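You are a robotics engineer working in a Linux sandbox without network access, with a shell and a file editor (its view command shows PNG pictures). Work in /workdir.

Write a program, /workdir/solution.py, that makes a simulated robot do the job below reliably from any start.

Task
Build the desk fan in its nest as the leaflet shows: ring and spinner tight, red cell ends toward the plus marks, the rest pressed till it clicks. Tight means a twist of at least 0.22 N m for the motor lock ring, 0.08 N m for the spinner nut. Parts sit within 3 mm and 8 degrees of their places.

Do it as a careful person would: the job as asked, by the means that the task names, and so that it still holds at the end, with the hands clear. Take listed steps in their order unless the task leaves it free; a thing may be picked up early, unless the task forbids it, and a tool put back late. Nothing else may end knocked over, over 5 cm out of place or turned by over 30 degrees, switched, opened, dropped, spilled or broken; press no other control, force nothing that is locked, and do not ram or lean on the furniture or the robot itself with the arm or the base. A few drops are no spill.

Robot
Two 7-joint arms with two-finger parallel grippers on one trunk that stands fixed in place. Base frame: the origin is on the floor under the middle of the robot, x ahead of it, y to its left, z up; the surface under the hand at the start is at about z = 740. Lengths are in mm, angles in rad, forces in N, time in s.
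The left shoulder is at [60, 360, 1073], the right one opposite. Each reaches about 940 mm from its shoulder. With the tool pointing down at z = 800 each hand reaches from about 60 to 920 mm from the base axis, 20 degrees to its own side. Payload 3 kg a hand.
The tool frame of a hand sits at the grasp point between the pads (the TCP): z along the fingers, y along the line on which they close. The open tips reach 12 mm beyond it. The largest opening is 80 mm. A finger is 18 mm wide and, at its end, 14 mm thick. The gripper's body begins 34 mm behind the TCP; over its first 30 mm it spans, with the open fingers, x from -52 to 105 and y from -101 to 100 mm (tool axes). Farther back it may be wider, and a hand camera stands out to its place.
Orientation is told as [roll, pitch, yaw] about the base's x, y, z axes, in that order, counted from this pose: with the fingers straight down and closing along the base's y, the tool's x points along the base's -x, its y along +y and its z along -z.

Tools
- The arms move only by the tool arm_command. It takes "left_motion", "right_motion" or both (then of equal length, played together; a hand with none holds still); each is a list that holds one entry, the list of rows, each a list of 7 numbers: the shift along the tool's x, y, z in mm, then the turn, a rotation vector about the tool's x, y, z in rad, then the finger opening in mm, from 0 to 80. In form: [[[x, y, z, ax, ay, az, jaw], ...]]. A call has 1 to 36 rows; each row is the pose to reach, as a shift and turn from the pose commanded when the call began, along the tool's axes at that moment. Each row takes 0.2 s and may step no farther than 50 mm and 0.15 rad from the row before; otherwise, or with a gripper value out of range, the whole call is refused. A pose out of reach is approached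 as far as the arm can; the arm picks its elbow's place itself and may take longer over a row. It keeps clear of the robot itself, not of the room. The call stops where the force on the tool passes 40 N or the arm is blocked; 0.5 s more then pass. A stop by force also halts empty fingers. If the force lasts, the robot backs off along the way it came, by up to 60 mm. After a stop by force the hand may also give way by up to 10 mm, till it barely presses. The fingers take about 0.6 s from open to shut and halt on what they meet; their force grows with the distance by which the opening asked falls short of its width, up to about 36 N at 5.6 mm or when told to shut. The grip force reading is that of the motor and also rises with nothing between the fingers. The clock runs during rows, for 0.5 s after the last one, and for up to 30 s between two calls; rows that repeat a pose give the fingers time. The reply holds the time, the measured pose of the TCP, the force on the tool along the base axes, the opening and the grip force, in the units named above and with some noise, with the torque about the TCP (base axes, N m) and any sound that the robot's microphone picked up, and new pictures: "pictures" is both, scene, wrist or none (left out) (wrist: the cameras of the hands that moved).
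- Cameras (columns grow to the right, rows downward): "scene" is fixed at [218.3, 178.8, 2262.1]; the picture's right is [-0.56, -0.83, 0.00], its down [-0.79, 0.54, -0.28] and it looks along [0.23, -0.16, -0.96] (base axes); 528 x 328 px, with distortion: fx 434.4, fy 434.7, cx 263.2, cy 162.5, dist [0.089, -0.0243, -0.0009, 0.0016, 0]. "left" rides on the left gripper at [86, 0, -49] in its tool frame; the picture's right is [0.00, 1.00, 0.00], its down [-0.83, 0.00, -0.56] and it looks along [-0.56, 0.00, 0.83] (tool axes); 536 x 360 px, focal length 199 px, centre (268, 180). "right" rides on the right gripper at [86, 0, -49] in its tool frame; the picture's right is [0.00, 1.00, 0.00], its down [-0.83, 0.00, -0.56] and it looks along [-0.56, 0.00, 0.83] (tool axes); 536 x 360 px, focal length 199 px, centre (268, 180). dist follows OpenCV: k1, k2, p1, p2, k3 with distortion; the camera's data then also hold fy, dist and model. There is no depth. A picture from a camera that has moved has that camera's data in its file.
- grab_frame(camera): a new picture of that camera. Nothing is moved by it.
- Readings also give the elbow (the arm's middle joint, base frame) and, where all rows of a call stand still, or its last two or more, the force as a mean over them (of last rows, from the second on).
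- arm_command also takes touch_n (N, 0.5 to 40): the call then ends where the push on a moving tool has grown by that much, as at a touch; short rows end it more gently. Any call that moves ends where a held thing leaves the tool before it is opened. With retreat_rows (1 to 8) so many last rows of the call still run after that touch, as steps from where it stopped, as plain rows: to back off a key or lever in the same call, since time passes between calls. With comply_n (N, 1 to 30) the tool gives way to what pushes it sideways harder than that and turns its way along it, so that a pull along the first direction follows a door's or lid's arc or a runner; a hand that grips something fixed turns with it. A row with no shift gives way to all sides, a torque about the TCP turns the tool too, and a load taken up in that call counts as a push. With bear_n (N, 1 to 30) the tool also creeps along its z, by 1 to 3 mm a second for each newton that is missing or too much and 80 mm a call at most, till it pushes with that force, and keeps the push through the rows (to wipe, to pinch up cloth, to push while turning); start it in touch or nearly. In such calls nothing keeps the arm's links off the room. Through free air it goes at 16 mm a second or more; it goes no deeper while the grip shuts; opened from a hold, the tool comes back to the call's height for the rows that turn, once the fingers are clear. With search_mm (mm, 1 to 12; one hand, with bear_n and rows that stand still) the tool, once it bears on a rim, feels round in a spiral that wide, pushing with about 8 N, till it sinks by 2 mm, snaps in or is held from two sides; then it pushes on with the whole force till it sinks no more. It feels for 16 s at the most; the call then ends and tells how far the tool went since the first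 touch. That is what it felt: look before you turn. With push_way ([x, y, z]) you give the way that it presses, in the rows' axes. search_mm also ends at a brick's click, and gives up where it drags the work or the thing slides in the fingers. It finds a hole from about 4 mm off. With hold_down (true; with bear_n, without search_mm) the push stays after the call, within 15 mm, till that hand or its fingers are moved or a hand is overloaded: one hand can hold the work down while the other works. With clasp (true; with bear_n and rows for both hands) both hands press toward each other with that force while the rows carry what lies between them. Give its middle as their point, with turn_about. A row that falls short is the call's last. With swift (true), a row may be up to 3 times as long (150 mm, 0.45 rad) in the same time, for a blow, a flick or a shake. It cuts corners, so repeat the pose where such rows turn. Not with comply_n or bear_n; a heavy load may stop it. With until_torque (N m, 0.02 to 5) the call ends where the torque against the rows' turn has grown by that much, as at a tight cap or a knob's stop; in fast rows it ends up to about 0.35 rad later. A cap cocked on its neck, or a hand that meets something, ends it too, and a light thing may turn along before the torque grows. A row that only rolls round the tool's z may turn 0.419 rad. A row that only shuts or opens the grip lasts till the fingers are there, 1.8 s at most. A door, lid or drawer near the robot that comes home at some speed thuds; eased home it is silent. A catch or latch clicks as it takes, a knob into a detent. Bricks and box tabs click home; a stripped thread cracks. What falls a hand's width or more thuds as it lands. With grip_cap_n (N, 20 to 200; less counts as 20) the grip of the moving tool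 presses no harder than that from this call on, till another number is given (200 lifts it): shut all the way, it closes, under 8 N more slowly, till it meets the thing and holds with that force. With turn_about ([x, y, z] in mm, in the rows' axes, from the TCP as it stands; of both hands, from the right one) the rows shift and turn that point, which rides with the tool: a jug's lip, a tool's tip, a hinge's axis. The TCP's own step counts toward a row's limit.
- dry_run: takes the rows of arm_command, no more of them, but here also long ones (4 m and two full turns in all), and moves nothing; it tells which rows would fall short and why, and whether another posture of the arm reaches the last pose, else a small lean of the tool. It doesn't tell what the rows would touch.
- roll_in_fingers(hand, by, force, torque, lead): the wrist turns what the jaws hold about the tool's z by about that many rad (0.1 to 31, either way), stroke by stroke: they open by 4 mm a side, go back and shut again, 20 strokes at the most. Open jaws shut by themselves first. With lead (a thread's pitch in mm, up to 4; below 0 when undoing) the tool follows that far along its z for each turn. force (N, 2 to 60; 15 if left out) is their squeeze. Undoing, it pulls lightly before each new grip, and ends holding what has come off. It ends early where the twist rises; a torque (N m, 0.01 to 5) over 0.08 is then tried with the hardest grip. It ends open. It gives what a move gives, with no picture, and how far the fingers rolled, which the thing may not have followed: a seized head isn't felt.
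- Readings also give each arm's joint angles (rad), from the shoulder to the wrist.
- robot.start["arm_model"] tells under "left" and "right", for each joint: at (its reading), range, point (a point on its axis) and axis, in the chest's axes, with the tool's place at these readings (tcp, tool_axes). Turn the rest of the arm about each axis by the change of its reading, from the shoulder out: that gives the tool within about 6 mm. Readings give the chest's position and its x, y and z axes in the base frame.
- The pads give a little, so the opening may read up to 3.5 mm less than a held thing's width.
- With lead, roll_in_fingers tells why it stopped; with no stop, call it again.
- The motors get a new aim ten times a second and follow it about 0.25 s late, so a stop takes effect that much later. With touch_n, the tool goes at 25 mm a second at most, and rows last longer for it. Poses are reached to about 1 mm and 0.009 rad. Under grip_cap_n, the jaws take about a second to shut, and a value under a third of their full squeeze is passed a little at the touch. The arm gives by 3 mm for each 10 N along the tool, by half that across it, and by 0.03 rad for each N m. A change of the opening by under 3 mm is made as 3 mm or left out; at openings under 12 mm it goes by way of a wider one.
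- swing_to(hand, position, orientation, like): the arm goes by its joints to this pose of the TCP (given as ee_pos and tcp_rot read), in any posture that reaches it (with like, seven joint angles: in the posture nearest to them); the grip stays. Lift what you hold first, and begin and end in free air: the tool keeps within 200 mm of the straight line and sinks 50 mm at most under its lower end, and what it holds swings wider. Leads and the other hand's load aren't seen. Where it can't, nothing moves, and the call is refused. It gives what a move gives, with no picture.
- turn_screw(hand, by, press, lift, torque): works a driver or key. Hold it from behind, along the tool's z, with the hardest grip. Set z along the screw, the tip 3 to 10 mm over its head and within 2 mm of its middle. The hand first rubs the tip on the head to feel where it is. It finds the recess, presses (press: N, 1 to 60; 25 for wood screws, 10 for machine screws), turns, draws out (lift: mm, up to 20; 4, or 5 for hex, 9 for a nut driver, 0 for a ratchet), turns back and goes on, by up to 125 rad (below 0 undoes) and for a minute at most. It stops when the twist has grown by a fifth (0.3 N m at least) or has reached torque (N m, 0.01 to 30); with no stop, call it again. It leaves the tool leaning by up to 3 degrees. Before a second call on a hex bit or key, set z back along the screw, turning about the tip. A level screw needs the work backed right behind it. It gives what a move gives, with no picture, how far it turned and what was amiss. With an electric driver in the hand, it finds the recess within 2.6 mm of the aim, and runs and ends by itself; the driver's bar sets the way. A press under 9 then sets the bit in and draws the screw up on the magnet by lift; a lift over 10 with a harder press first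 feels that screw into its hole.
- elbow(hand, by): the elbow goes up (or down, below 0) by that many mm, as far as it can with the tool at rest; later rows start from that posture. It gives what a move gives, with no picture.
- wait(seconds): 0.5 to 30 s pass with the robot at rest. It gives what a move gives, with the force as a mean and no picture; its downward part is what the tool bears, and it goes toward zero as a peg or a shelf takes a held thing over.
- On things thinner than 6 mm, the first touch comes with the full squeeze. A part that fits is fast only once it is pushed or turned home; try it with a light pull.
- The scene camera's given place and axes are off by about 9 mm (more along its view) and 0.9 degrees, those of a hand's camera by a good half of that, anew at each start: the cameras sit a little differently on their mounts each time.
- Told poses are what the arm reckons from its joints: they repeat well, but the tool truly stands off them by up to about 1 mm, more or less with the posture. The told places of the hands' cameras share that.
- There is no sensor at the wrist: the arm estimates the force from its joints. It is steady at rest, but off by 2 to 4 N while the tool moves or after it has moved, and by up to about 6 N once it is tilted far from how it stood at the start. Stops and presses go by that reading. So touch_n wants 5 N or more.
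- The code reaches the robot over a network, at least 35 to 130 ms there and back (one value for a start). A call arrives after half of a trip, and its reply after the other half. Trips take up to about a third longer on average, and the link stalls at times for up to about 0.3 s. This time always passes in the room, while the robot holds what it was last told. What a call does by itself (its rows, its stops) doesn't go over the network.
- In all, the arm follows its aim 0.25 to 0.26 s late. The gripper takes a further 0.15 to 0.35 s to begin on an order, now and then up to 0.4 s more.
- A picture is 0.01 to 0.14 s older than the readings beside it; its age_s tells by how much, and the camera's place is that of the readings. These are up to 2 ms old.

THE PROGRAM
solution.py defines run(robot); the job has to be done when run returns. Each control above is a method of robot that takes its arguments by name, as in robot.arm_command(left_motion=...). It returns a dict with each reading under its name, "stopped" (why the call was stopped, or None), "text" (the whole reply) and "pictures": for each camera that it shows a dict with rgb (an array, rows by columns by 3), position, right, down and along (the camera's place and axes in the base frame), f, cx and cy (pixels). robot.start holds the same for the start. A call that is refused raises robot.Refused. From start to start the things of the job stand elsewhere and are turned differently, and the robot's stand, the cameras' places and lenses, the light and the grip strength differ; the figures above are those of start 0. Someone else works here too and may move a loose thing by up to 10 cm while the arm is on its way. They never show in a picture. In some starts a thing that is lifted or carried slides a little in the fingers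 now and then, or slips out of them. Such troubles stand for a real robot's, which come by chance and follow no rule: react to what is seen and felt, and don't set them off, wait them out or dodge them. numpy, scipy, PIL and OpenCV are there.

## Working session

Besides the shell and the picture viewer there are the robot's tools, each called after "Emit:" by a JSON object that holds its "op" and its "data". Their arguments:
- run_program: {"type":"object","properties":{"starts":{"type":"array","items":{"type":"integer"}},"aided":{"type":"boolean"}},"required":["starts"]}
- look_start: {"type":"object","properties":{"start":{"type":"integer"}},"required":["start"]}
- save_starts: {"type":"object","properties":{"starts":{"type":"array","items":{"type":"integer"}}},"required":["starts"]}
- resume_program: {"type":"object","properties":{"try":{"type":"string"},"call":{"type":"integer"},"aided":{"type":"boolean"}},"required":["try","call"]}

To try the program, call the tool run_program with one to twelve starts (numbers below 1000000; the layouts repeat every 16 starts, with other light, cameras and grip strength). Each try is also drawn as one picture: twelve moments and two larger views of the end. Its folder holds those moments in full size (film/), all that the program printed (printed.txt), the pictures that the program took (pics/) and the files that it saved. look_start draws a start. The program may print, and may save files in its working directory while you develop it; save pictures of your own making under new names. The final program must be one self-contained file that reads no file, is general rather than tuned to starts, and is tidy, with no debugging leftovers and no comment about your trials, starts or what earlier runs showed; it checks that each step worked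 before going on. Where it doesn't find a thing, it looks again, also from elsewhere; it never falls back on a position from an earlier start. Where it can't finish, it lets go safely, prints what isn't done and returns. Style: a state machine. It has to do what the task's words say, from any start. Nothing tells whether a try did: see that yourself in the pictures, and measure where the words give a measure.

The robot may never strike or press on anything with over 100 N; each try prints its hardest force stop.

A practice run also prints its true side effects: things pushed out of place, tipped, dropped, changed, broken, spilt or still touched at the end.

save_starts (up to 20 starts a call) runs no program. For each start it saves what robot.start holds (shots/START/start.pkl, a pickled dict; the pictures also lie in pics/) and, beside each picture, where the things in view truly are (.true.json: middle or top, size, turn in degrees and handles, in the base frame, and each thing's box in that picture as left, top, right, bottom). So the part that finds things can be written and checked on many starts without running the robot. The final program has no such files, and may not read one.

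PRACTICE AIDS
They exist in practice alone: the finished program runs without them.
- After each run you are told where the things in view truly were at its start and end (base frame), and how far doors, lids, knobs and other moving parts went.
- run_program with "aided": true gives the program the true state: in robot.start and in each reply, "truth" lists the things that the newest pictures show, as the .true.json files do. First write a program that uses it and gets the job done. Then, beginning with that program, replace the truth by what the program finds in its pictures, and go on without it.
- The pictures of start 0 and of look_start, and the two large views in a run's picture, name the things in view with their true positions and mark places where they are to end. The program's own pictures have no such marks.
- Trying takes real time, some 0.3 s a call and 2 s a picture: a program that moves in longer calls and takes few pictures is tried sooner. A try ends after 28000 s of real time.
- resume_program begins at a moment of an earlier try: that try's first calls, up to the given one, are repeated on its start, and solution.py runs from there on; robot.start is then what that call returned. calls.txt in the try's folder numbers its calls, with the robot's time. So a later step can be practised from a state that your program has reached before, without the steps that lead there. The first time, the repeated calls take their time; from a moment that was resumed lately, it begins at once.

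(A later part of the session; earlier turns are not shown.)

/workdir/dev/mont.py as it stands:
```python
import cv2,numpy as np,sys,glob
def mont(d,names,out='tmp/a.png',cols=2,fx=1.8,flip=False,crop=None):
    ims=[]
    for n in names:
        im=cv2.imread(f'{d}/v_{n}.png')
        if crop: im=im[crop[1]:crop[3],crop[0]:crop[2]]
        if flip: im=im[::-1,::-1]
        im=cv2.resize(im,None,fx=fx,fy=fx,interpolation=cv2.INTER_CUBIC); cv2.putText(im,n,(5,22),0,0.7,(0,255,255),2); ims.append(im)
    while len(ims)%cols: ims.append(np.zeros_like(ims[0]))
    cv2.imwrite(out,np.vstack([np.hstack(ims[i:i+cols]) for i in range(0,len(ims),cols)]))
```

View /workdir/tmp/a.png

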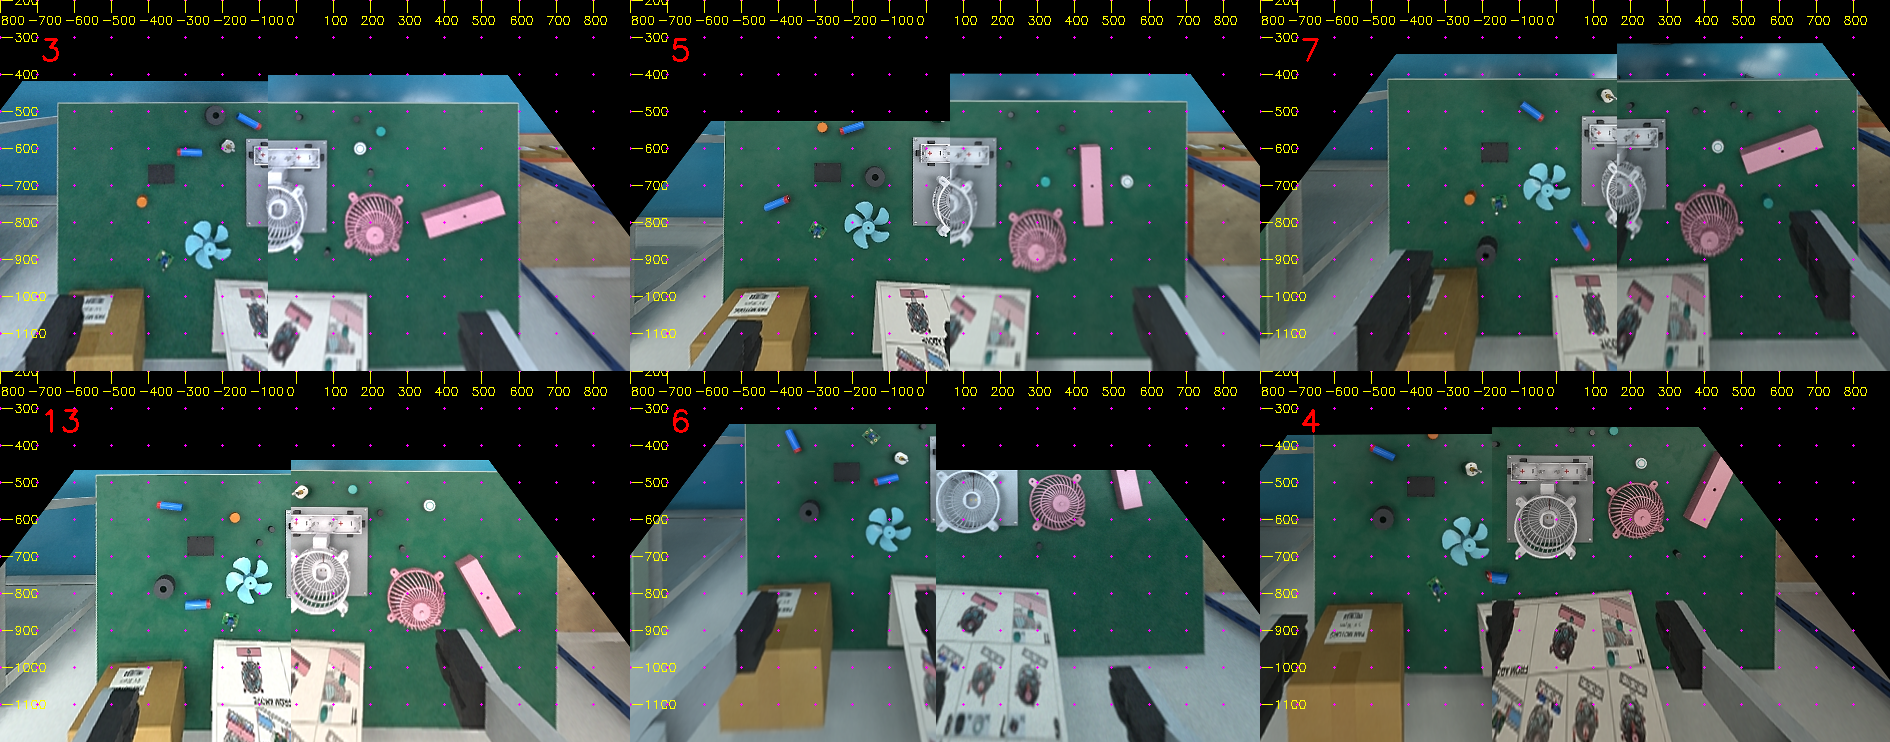

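View /workdir/tmp/b.png

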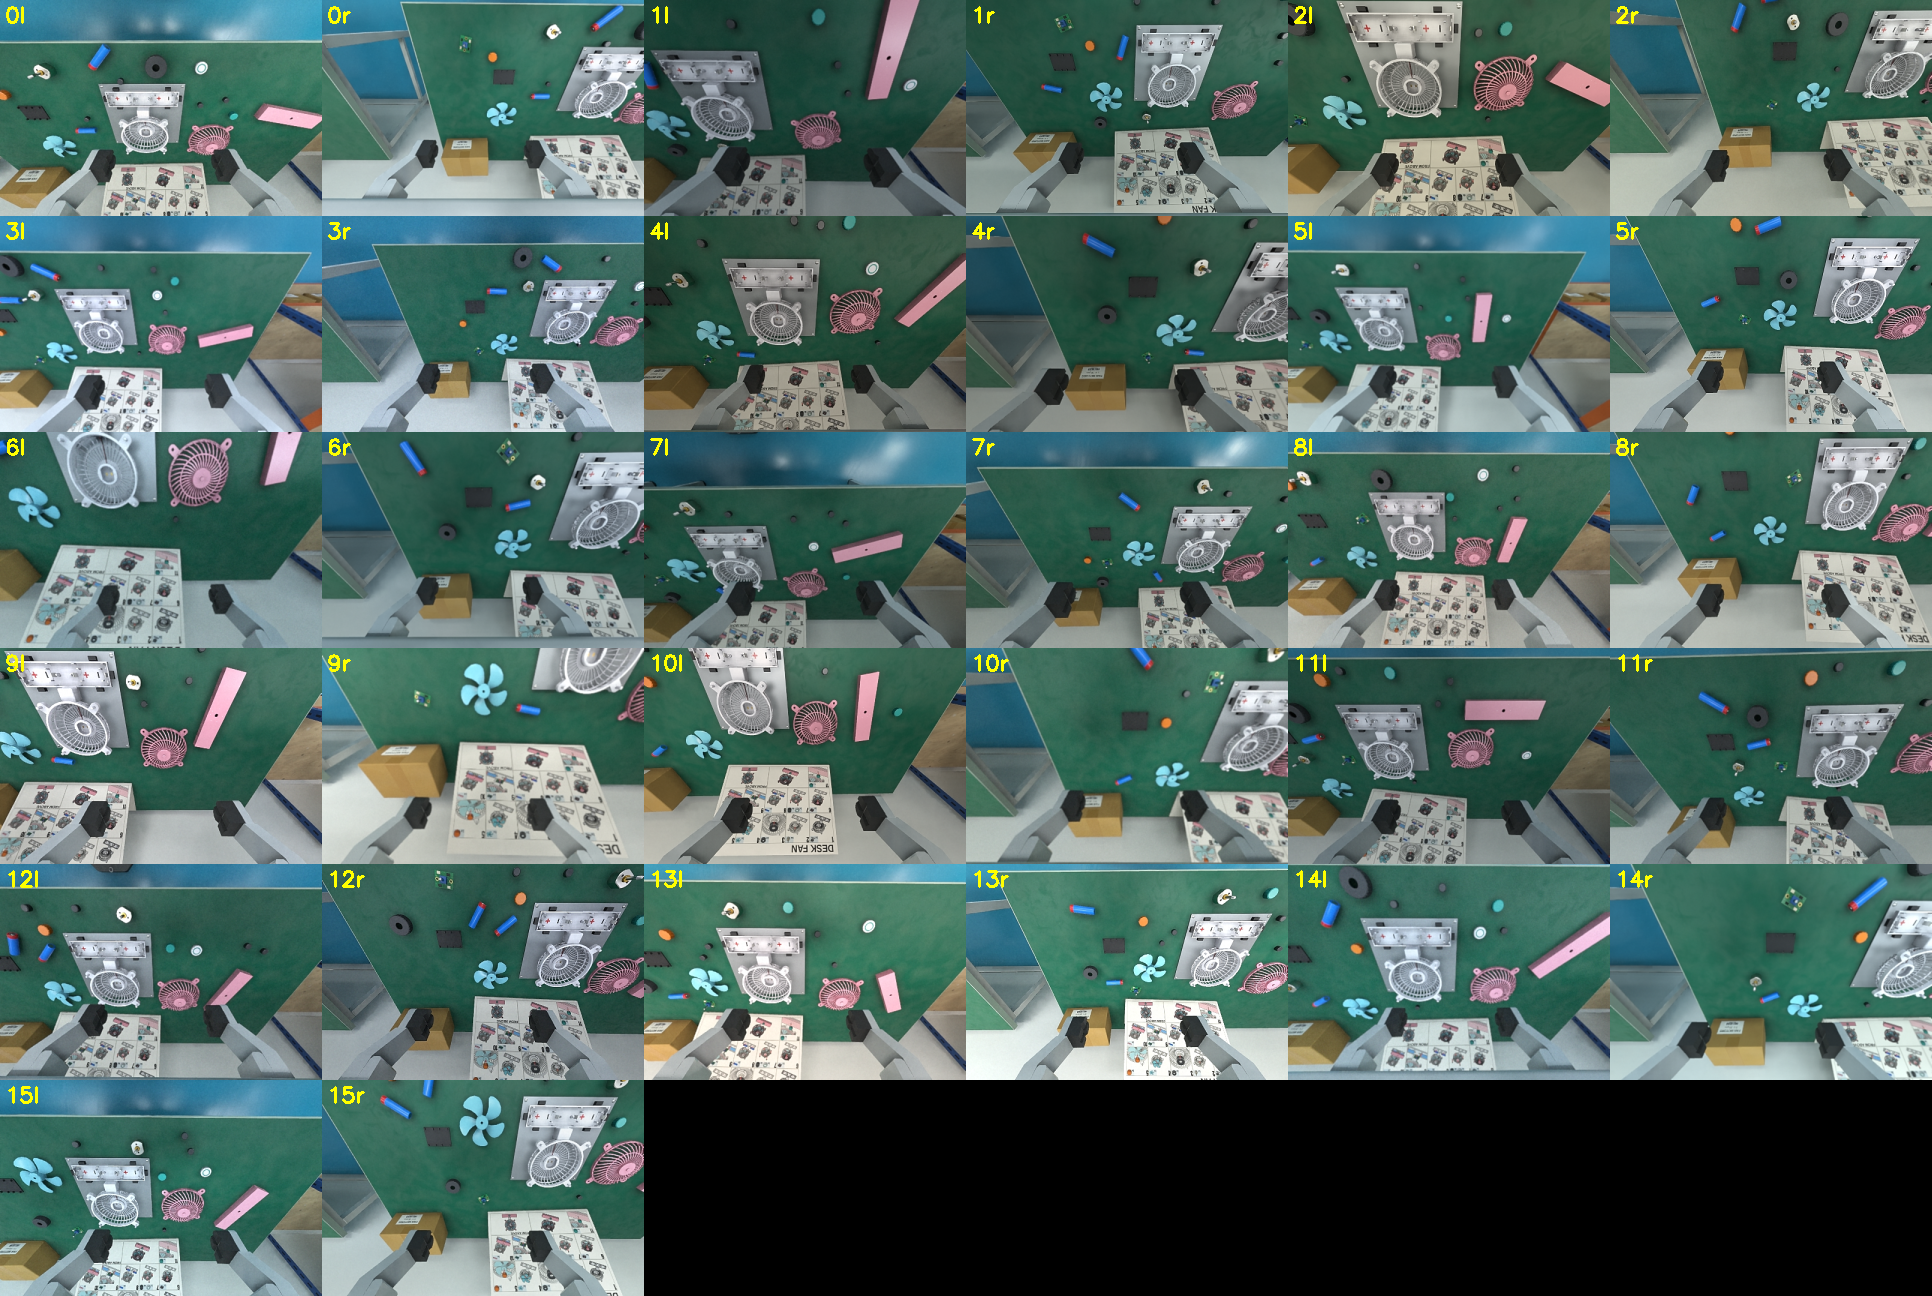

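```bash
cd /workdir; python3 -c "
import sys; sys.path.insert(0,'dev')
from mont import mont
mont('runs/004_start9',['leafr0','leafr1','leafr2','leafr3'],cols=2,fx=1.85,flip=True)
"; cat runs/010_start9/printed.txt | cut -c1-200 | grep -i -E "board|knob"
```

```text
board gripped t=49.8 p=[629.4, -282.5, 764.9] r=[0.004, -0.004, -0.354] F=[0.9, -0.4, 3.0] Tz=0.05 w=5.1 
board hover t=57.4 p=[411.2, 129.4, 790.5] r=[-0.003, 0.0, -0.003] F=[-0.9, -0.8, 0.5] Tz=0.12 w=5.1 
board bear 4 {} t=59.2 p=[411.2, 130.1, 784.8] r=[-0.001, 0.0, -0.003] F=[-0.8, -0.7, 1.9] Tz=0.09 w=5.1 
board bear 8 {} t=61.1 p=[411.7, 130.3, 779.6] r=[0.0, 0.0, -0.002] F=[-2.8, -1.3, 8.2] Tz=-0.03 w=5.1 
board bear 12 {} t=62.9 p=[411.7, 130.3, 779.6] r=[0.0, -0.002, -0.004] F=[-1.9, -1.8, 12.0] Tz=-0.03 w=5.1 
board bear 16 {} t=64.7 p=[411.7, 130.4, 779.5] r=[0.002, -0.002, -0.004] F=[-2.9, -3.2, 16.2] Tz=-0.03 w=5.1 
board push bear 5 {} t=74.4 p=[411.3, 130.2, 799.6] r=[0.003, -0.002, 0.004] F=[-0.2, -0.9, 5.8] Tz=-0.01 w=0.0 
board push bear 15 {} t=76.2 p=[412.4, 130.4, 799.4] r=[0.005, -0.005, 0.004] F=[-0.7, -3.1, 14.5] Tz=-0.01 w=0.0 
knob gripped t=142.2 p=[344.1, 328.1, 812.8] r=[-0.002, 0.0, -1.569] F=[0.0, -0.8, -1.1] Tz=0.06 w=0.0 
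knob hover t=148.8 p=[411.1, 130.4, 863.5] r=[0.002, 0.002, 0.002] F=[0.2, 0.7, 0.0] Tz=0.1 w=0.0 
knob bear 4 {} t=150.7 p=[411.4, 130.4, 857.6] r=[0.002, 0.002, 0.002] F=[1.0, 0.9, 1.3] Tz=-0.1 w=0.0 
knob bear 8 {} t=152.5 p=[411.2, 130.2, 848.8] r=[0.002, 0.002, 0.002] F=[1.3, -0.1, 0.5] Tz=0.0 w=0.0 
knob bear 12 {} t=154.3 p=[411.1, 130.1, 826.3] r=[0.002, 0.002, 0.002] F=[-0.9, 0.6, 0.4] Tz=0.0 w=0.0 
knob bear 16 {} t=156.1 p=[411.4, 130.2, 799.9] r=[0.002, 0.002, 0.002] F=[-0.4, 0.1, 1.3] Tz=-0.03 w=0.0 
```

View /workdir/tmp/a.png

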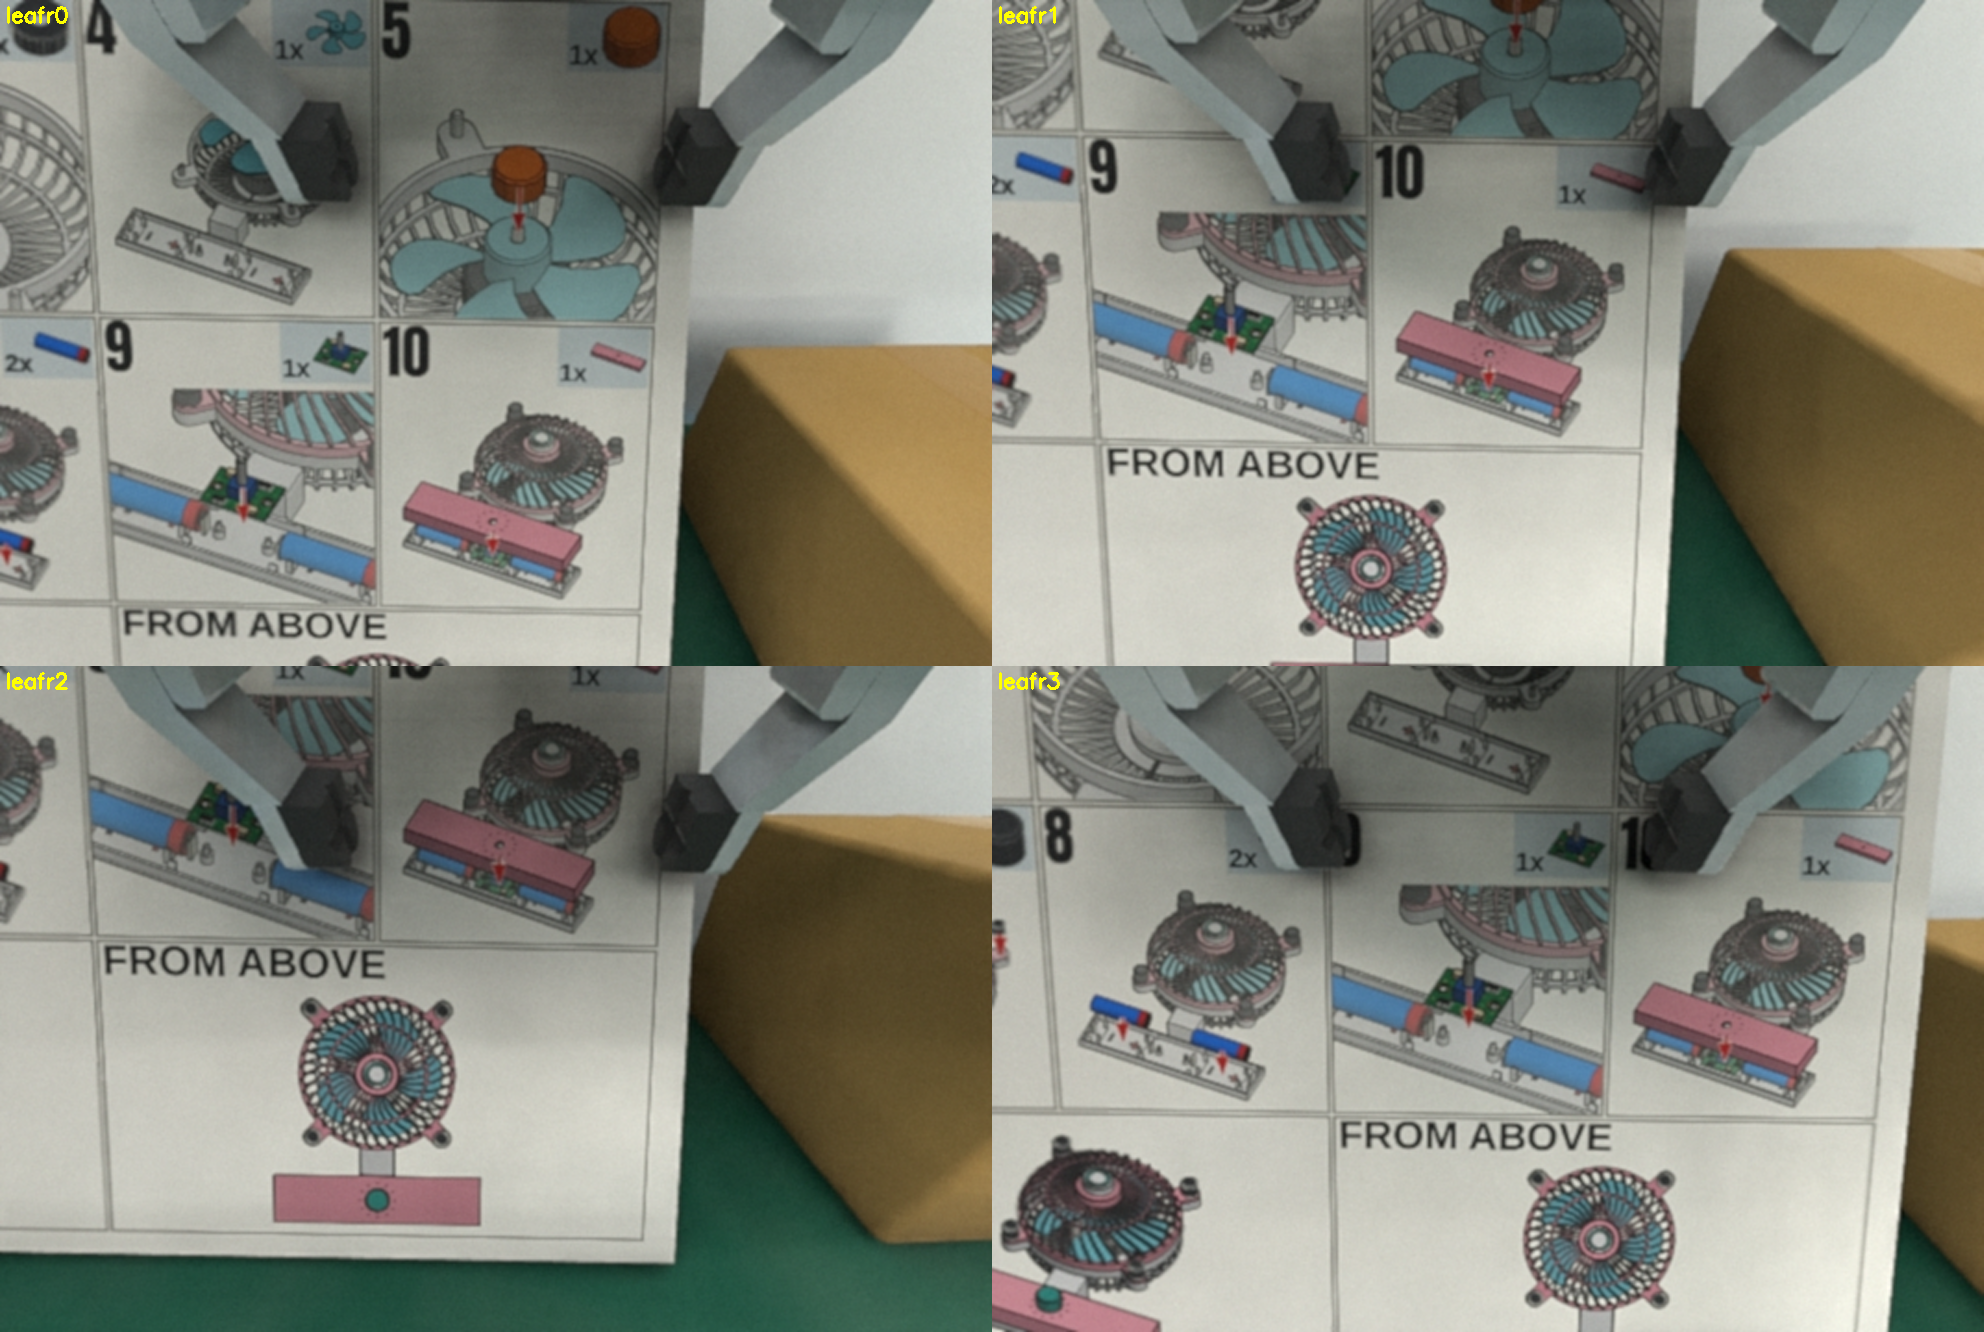

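```bash
cd /workdir; ls runs/010_start9/pics | head -8; cat runs/010_start9/pics/*left.json | head -c 700; echo; grep -A3 -E "^(0|-0.8|1.57) " runs/010_start9/printed.txt | cut -c1-700 | head -20; head -12 runs/010_start9/calls.txt; df -h /workdir | tail -1; free -g | head -2; nproc; cat runs/010_start57/printed.txt | cut -c1-300 | head -20
```

```text
000_left.json
000_left.png
000_right.json
000_right.png
000_scene.json
000_scene.png
008_right.json
008_right.png
{"position": [407.5, 345.9, 1088.9], "right": [0.0013, 1.0, 0.0014], "down": [0.8266, -0.0018, 0.5628], "along": [0.5628, 0.0004, -0.8266], "f": 199.3, "cx": 268.0, "cy": 180.0, "age_s": 0.029}{"position": [356.7, 522.7, 812.9], "right": [0.1964, 0.9805, -0.0041], "down": [0.8111, -0.1601, 0.5627], "along": [0.5511, -0.114, -0.8266], "f": 199.3, "cx": 268.0, "cy": 180.0, "age_s": 0.024}{"position": [412.0, 276.4, 860.6], "right": [1.0, -0.0002, -0.0017], "down": [0.0008, -0.8268, 0.5625], "along": [-0.0014, -0.5625, -0.8268], "f": 199.3, "cx": 268.0, "cy": 180.0, "age_s": 0.032}{"position": [410.8, 275.7, 862.4], "right": [1.0, -0.001, 0.0056], "down": [-0.004, -0.8284, 0.5602], "along": [0.
0 left hand would fall short: row 2 (row 2: joint 4 at its end (1 is at the shoulder); short by 56.0 mm and 0.0 rad; another posture of the arm reaches the last pose)
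-0.8 left hand would fall short: row 2 (row 2: joint 4 at its end (1 is at the shoulder); short by 56.0 mm and 0.0 rad; another posture of the arm reaches the last pose)
-1.57 left hand would fall short: row 2 (row 2: joint 4 at its end (1 is at the shoulder); short by 56.0 mm and 0.0 rad; another posture of the arm reaches the last pose)
0.8 left hand would fall short: row 2 (row 2: joint 4 at its end (1 is at the shoulder); short by 56.0 mm and 0.0 rad; another posture of the arm reaches the last pose)
1.57 left hand would fall short: row 2 (row 2: joint 4, 7 at its end (1 is at the shoulder); short by 56.0 mm and 0.0 rad; another posture of the arm reaches the last pose)
knob gripped t=142.2 p=[344.1, 328.1, 812.8] r=[-0.002, 0.0, -1.569] F=[0.0, -0.8, -1.1] Tz=0.06 w=0.0 
knob hover t=148.8 p=[411.1, 130.4, 863.5] r=[0.002, 0.002, 0.002] F=[0.2, 0.7, 0.0] Tz=0.1 w=0.0 
knob bear 4 {} t=150.7 p=[411.4, 130.4, 857.6] r=[0.002, 0.002, 0.002] F=[1.0, 0.9, 1.3] Tz=-0.1 w=0.0 
1 1.3 s arm_command
2 3.1 s arm_command
3 3.9 s arm_command
4 6.6 s arm_command
5 7.8 s arm_command
6 9.0 s arm_command
7 10.8 s arm_command
8 12.2 s arm_command
9 15.7 s arm_command
10 16.9 s arm_command
11 18.3 s arm_command
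12 20.1 s arm_command
/dev/vda        252G  1.7G   80G   3% /
               total        used        free      shared  buff/cache   available
Mem:               3           0           3           0           0           3
2
motor gripped t=15.0 p=[424.8, 283.8, 768.7] r=[0.002, -0.002, -1.711] F=[1.6, -0.6, 0.6] Tz=-0.01 w=27.2 
   STOP 16.4 stopped in row 5 (left hand): the held thing left the tool; the commanded pose is now the measured one
motor hover t=22.2 p=[535.1, 130.6, 796.7] r=[0.005, 0.002, -0.002] F=[0.6, -0.4, 0.9] Tz=0.09 w=0.0 
motor bear 5 {} t=24.7 p=[534.7, 130.2, 787.6] r=[0.004, 0.002, -0.002] F=[0.6, -0.5, 1.2] Tz=0.14 w=0.0 
motor bear 10 {} t=27.3 p=[535.6, 130.3, 761.0] r=[0.004, 0.0, -0.002] F=[-1.3, 1.9, 9.0] Tz=-0.03 w=0.0 
prop gripped t=64.7 p=[608.1, -114.0, 768.0] r=[0.004, 0.004, 0.499] F=[0.1, -0.2, -0.7] Tz=-0.16 w=31.5 
prop hover t=74.4 p=[534.2, 129.8, 839.3] r=[-0.003, 0.005, 0.797] F=[0.7, -1.9, 0.2] Tz=-0.05 w=31.5 
prop bear 5 {} t=79.1 p=[534.4, 129.9, 813.5] r=[-0.003, 0.007, 0.806] F=[0.5, -1.7, -2.0] Tz=-0.01 w=31.5 
prop bear 10 {} t=82.1 p=[534.9, 130.2, 773.6] r=[0.0, 0.004, 0.808] F=[-0.8, -1.5, 7.3] Tz=-0.05 w=31.5 
prop bear 10 {} t=85.8 p=[535.0, 130.4, 773.6] r=[0.0, 0.002, 0.806] F=[-1.0, -2.4, 9.5] Tz=-0.02 w=31.5 
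nut gripped t=118.5 p=[301.1, -191.2, 755.7] r=[-0.003, 0.003, 0.504] F=[0.7, -1.5, 1.4] Tz=-0.09 w=25.0 
nut hover t=128.4 p=[534.8, 129.5, 826.9] r=[0.005, 0.002, 0.805] F=[0.3, -1.0, -1.3] Tz=-0.2 w=25.0 
nut bear 5 {} t=132.6 p=[535.0, 130.1, 808.0] r=[0.005, 0.002, 0.805] F=[1.7, -1.3, 0.0] Tz=0.02 w=25.0 
roll t=163.8 p=[534.2, 130.0, 803.8] r=[0.007, -0.001, 1.677] F=[0.5, 1.4, -2.0] Tz=-0.07 w=0.0 fingers rolled: 2.269 | strokes: 2 | stopped: the grip shut on nothing
roll t=166.6 p=[534.1, 130.0, 803.9] r=[0.007, -0.001, 1.677] F=[0.5, 1.2, -1.9] Tz=-0.07 w=0.0 fingers rolled: 0.0 | strokes: 0 | stopped: the jaws are shut, and hold nothing
roll t=169.2 p=[534.2, 130.0, 803.8] r=[0.007, -0.001, 1.677] F=[0.9, 0.1, -2.2] Tz=-0.04 w=0.0 fingers rolled: 0.0 | strokes: 0 | stopped: the jaws are shut, and hold nothing
open 2.46:-0.05 2.42:-0.02 2.38:0.07 2.34:0.16 2.30:0.12 2.26:-0.05 2.22:-0.02 2.18:0.00
shut 2.16:-0.01 2.14:0.00 2.12:-0.02 2.10:-0.06 2.08:-0.03 2.06:0.03 2.04:0.04 2.02:0.04 2.00:-0.02 1.98:-0.06 1.96:-0.05 1.94:-0.08 1.92:-0.11 1.90:-0.10 1.88:-0.06 1.86:-0.02 1.84:-0.01 1.82:-0.05 1.80:-0.09 1.78:-0.14 1.76:-0.19 1.74:-0.21 1.72:-0.27 1.70:-0.27 1.68:-0.29
shut 1.62:-0.22 1.56:-0.29 1.50:-0.27 1.44:-0.26 1.38:-0.25 1.32:-0.18 1.26:-0.27 1.20:-0.18 1.14:-0.13 1.08:-0.14 1.02:-0.15 0.96:-0.03 0.90:-0.02 0.84:-0.11 0.78:-0.10 0.72:-0.13 0.66:-0.13 0.60:-0.23 0.53:-0.17 0.48:-0.14 0.42:-0.20 0.36:-0.14 0.30:-0.08 0.24:-0.12 0.18:0.01 0.12:0.01 0.06:-0.02 
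```

```bash
cd /workdir; for r in 006_start9 007_start9 008_start9; do echo == $r; grep -i -E "ring|roll|nut" runs/$r/printed.txt | cut -c1-250 | head -24; done; grep -i -E "cover|cell" runs/010_start9/printed.txt | cut -c1-170
```

```text
== 006_start9
== 007_start9
ring gripped t=51.1 p=[451.1, -112.6, 757.8] r=[-0.007, 0.003, 0.503] F=[0.3, -0.4, 1.3] Tz=-0.07 w=51.7 
ring hover t=57.7 p=[534.5, 129.8, 795.6] r=[0.001, 0.0, 0.799] F=[-0.5, 0.5, 0.7] Tz=0.1 w=51.7 
ring bear 5 {} t=60.3 p=[534.7, 129.8, 785.4] r=[0.001, 0.0, 0.799] F=[-0.9, 0.6, 1.4] Tz=-0.05 w=51.7 
roll t=89.5 p=[535.1, 129.2, 783.1] r=[-0.005, 0.0, 0.779] F=[1.1, -0.5, 0.2] Tz=-0.01 w=65.6 fingers rolled: 6.301 | strokes: 4
roll t=119.2 p=[535.3, 128.6, 781.9] r=[-0.014, 0.005, 0.759] F=[0.5, 1.3, 0.1] Tz=0.02 w=65.6 fingers rolled: 6.301 | strokes: 4
roll t=149.9 p=[535.2, 128.9, 780.7] r=[-0.016, 0.011, 0.745] F=[-0.5, -0.4, 0.5] Tz=-0.18 w=65.6 fingers rolled: 6.301 | strokes: 4
roll t=175.2 p=[535.0, 128.7, 780.2] r=[-0.014, 0.014, 1.571] F=[-0.3, -1.0, 1.2] Tz=-0.1 w=65.6 fingers rolled: 2.164 | strokes: 4 | stopped: the twist at the wrist rose to the torque asked for
== 008_start9
nut gripped t=218.1 p=[301.3, -191.4, 755.7] r=[-0.005, 0.0, 0.504] F=[0.8, 0.8, 0.7] Tz=0.02 w=24.8 
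nut hover t=225.2 p=[536.2, 130.9, 826.8] r=[0.002, 0.0, 0.799] F=[-0.9, 0.0, 1.0] Tz=-0.08 w=24.8 
nut bear 5 {} t=228.0 p=[535.8, 131.0, 820.6] r=[-0.002, 0.0, 0.8] F=[-2.8, -1.2, 4.9] Tz=0.12 w=24.8 
nut bear 5 {} t=230.6 p=[535.8, 131.0, 820.6] r=[-0.002, -0.002, 0.8] F=[-2.1, -0.5, 3.6] Tz=0.1 w=24.8 
roll t=259.3 p=[534.0, 130.5, 820.0] r=[-0.004, -0.009, 0.773] F=[-0.6, 0.5, -0.3] Tz=-0.01 w=39.1 fingers rolled: 6.301 | strokes: 4
roll t=289.1 p=[534.2, 130.9, 818.8] r=[-0.014, -0.014, 0.763] F=[-0.4, -0.7, 1.5] Tz=0.01 w=39.1 fingers rolled: 6.301 | strokes: 4
roll t=318.8 p=[534.3, 130.7, 817.9] r=[-0.024, -0.018, 0.744] F=[0.2, 0.6, 1.5] Tz=0.01 w=39.1 fingers rolled: 6.301 | strokes: 4
roll t=348.4 p=[534.0, 130.3, 816.9] r=[-0.035, -0.014, 0.717] F=[0.8, -0.1, 0.8] Tz=0.09 w=39.1 fingers rolled: 6.301 | strokes: 4
roll t=378.3 p=[534.5, 130.0, 815.5] r=[-0.049, -0.01, 0.698] F=[-0.3, 1.1, 0.8] Tz=-0.01 w=39.1 fingers rolled: 6.301 | strokes: 4
roll t=416.1 p=[534.4, 130.3, 815.1] r=[-0.054, -0.011, 0.803] F=[-0.9, 0.8, 0.3] Tz=-0.14 w=39.1 fingers rolled: 5.637 | strokes: 5 | stopped: the twist at the wrist rose to the torque asked for
cell gripped t=10.8 p=[383.2, -311.7, 757.1] r=[0.0, -0.005, -0.142] F=[-0.2, -0.4, 1.0] Tz=-0.04 w=17.0 
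cell hover t=18.3 p=[411.2, 71.1, 783.1] r=[0.005, -0.002, 1.571] F=[0.3, -0.5, -0.4] Tz=0.0 w=17.0 
cell bear 4 {} t=20.1 p=[410.5, 71.1, 775.7] r=[0.005, -0.002, 1.571] F=[-0.7, -0.2, 0.6] Tz=0.02 w=17.0 
cell bear 4 {} t=21.9 p=[410.7, 71.1, 774.1] r=[0.004, -0.002, 1.571] F=[-0.7, -0.9, 3.5] Tz=0.12 w=17.0 
cell bear 8 {} t=23.7 p=[411.1, 71.2, 772.9] r=[0.004, -0.004, 1.571] F=[-1.6, -1.8, 6.9] Tz=0.1 w=17.0 
cell bear 12 {} t=25.5 p=[411.1, 71.2, 768.3] r=[0.002, -0.004, 1.569] F=[-3.1, -2.4, 11.2] Tz=0.15 w=17.0 heard: snap
cell push bear 10 {} t=37.5 p=[411.4, 71.1, 780.6] r=[-0.002, 0.005, 0.0] F=[-2.3, -3.8, 9.8] Tz=0.12 w=0.0 
cell push bear 15 {} t=39.3 p=[411.4, 71.2, 780.6] r=[-0.002, 0.005, 0.0] F=[-3.6, -5.5, 14.6] Tz=0.11 w=0.0 
cover gripped t=91.9 p=[440.2, 505.3, 763.8] r=[-0.005, 0.0, -0.197] F=[0.4, 0.3, 0.6] Tz=-0.01 w=47.3 
cover hover t=98.4 p=[411.3, 190.5, 811.9] r=[-0.002, -0.002, -1.571] F=[-2.2, 0.4, 0.3] Tz=0.07 w=47.3 
cover bear 4 {} t=100.3 p=[410.7, 190.1, 805.1] r=[-0.002, -0.002, -1.571] F=[-1.6, 0.5, -0.3] Tz=0.17 w=47.3 
cover bear 4 {} t=102.1 p=[411.1, 190.4, 796.5] r=[-0.002, -0.002, -1.571] F=[0.2, 2.6, 0.1] Tz=-0.04 w=47.3 
cover bear 4 {} t=103.9 p=[411.4, 190.0, 788.2] r=[-0.002, -0.002, -1.571] F=[-0.6, 0.9, -0.8] Tz=0.07 w=47.3 
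cover bear 4 {} t=105.7 p=[411.7, 189.9, 781.1] r=[-0.004, -0.001, -1.573] F=[-1.2, 1.4, 5.2] Tz=-0.05 w=47.3 
cover bear 8 {} t=107.5 p=[411.7, 189.9, 781.0] r=[-0.004, -0.003, -1.573] F=[-2.1, 1.9, 8.6] Tz=-0.07 w=47.3 
cover push bear 5 {} t=119.1 p=[411.3, 152.1, 794.1] r=[0.007, -0.004, 0.004] F=[-0.3, 0.8, 0.7] Tz=0.03 w=0.0 
cover push bear 10 {} t=120.9 p=[411.5, 152.1, 789.1] r=[0.005, -0.005, 0.005] F=[-0.8, 3.2, 10.3] Tz=-0.05 w=0.0 
cover push bear 15 {} t=122.8 p=[411.5, 152.0, 789.0] r=[0.005, -0.005, 0.005] F=[-2.2, 4.1, 15.3] Tz=-0.04 w=0.0 
cover push bear 20 {} t=124.6 p=[411.3, 152.2, 788.1] r=[0.005, -0.005, 0.003] F=[-3.9, 5.5, 21.0] Tz=0.03 w=0.0 heard: snap
cover push bear 25 {} t=126.4 p=[411.4, 152.1, 788.1] r=[0.005, -0.007, 0.003] F=[-5.4, 6.4, 26.3] Tz=0.01 w=0.0 
cover push bear 30 {} t=128.2 p=[411.4, 152.0, 788.0] r=[0.005, -0.007, 0.003] F=[-6.9, 7.6, 32.2] Tz=-0.01 w=0.0 
```

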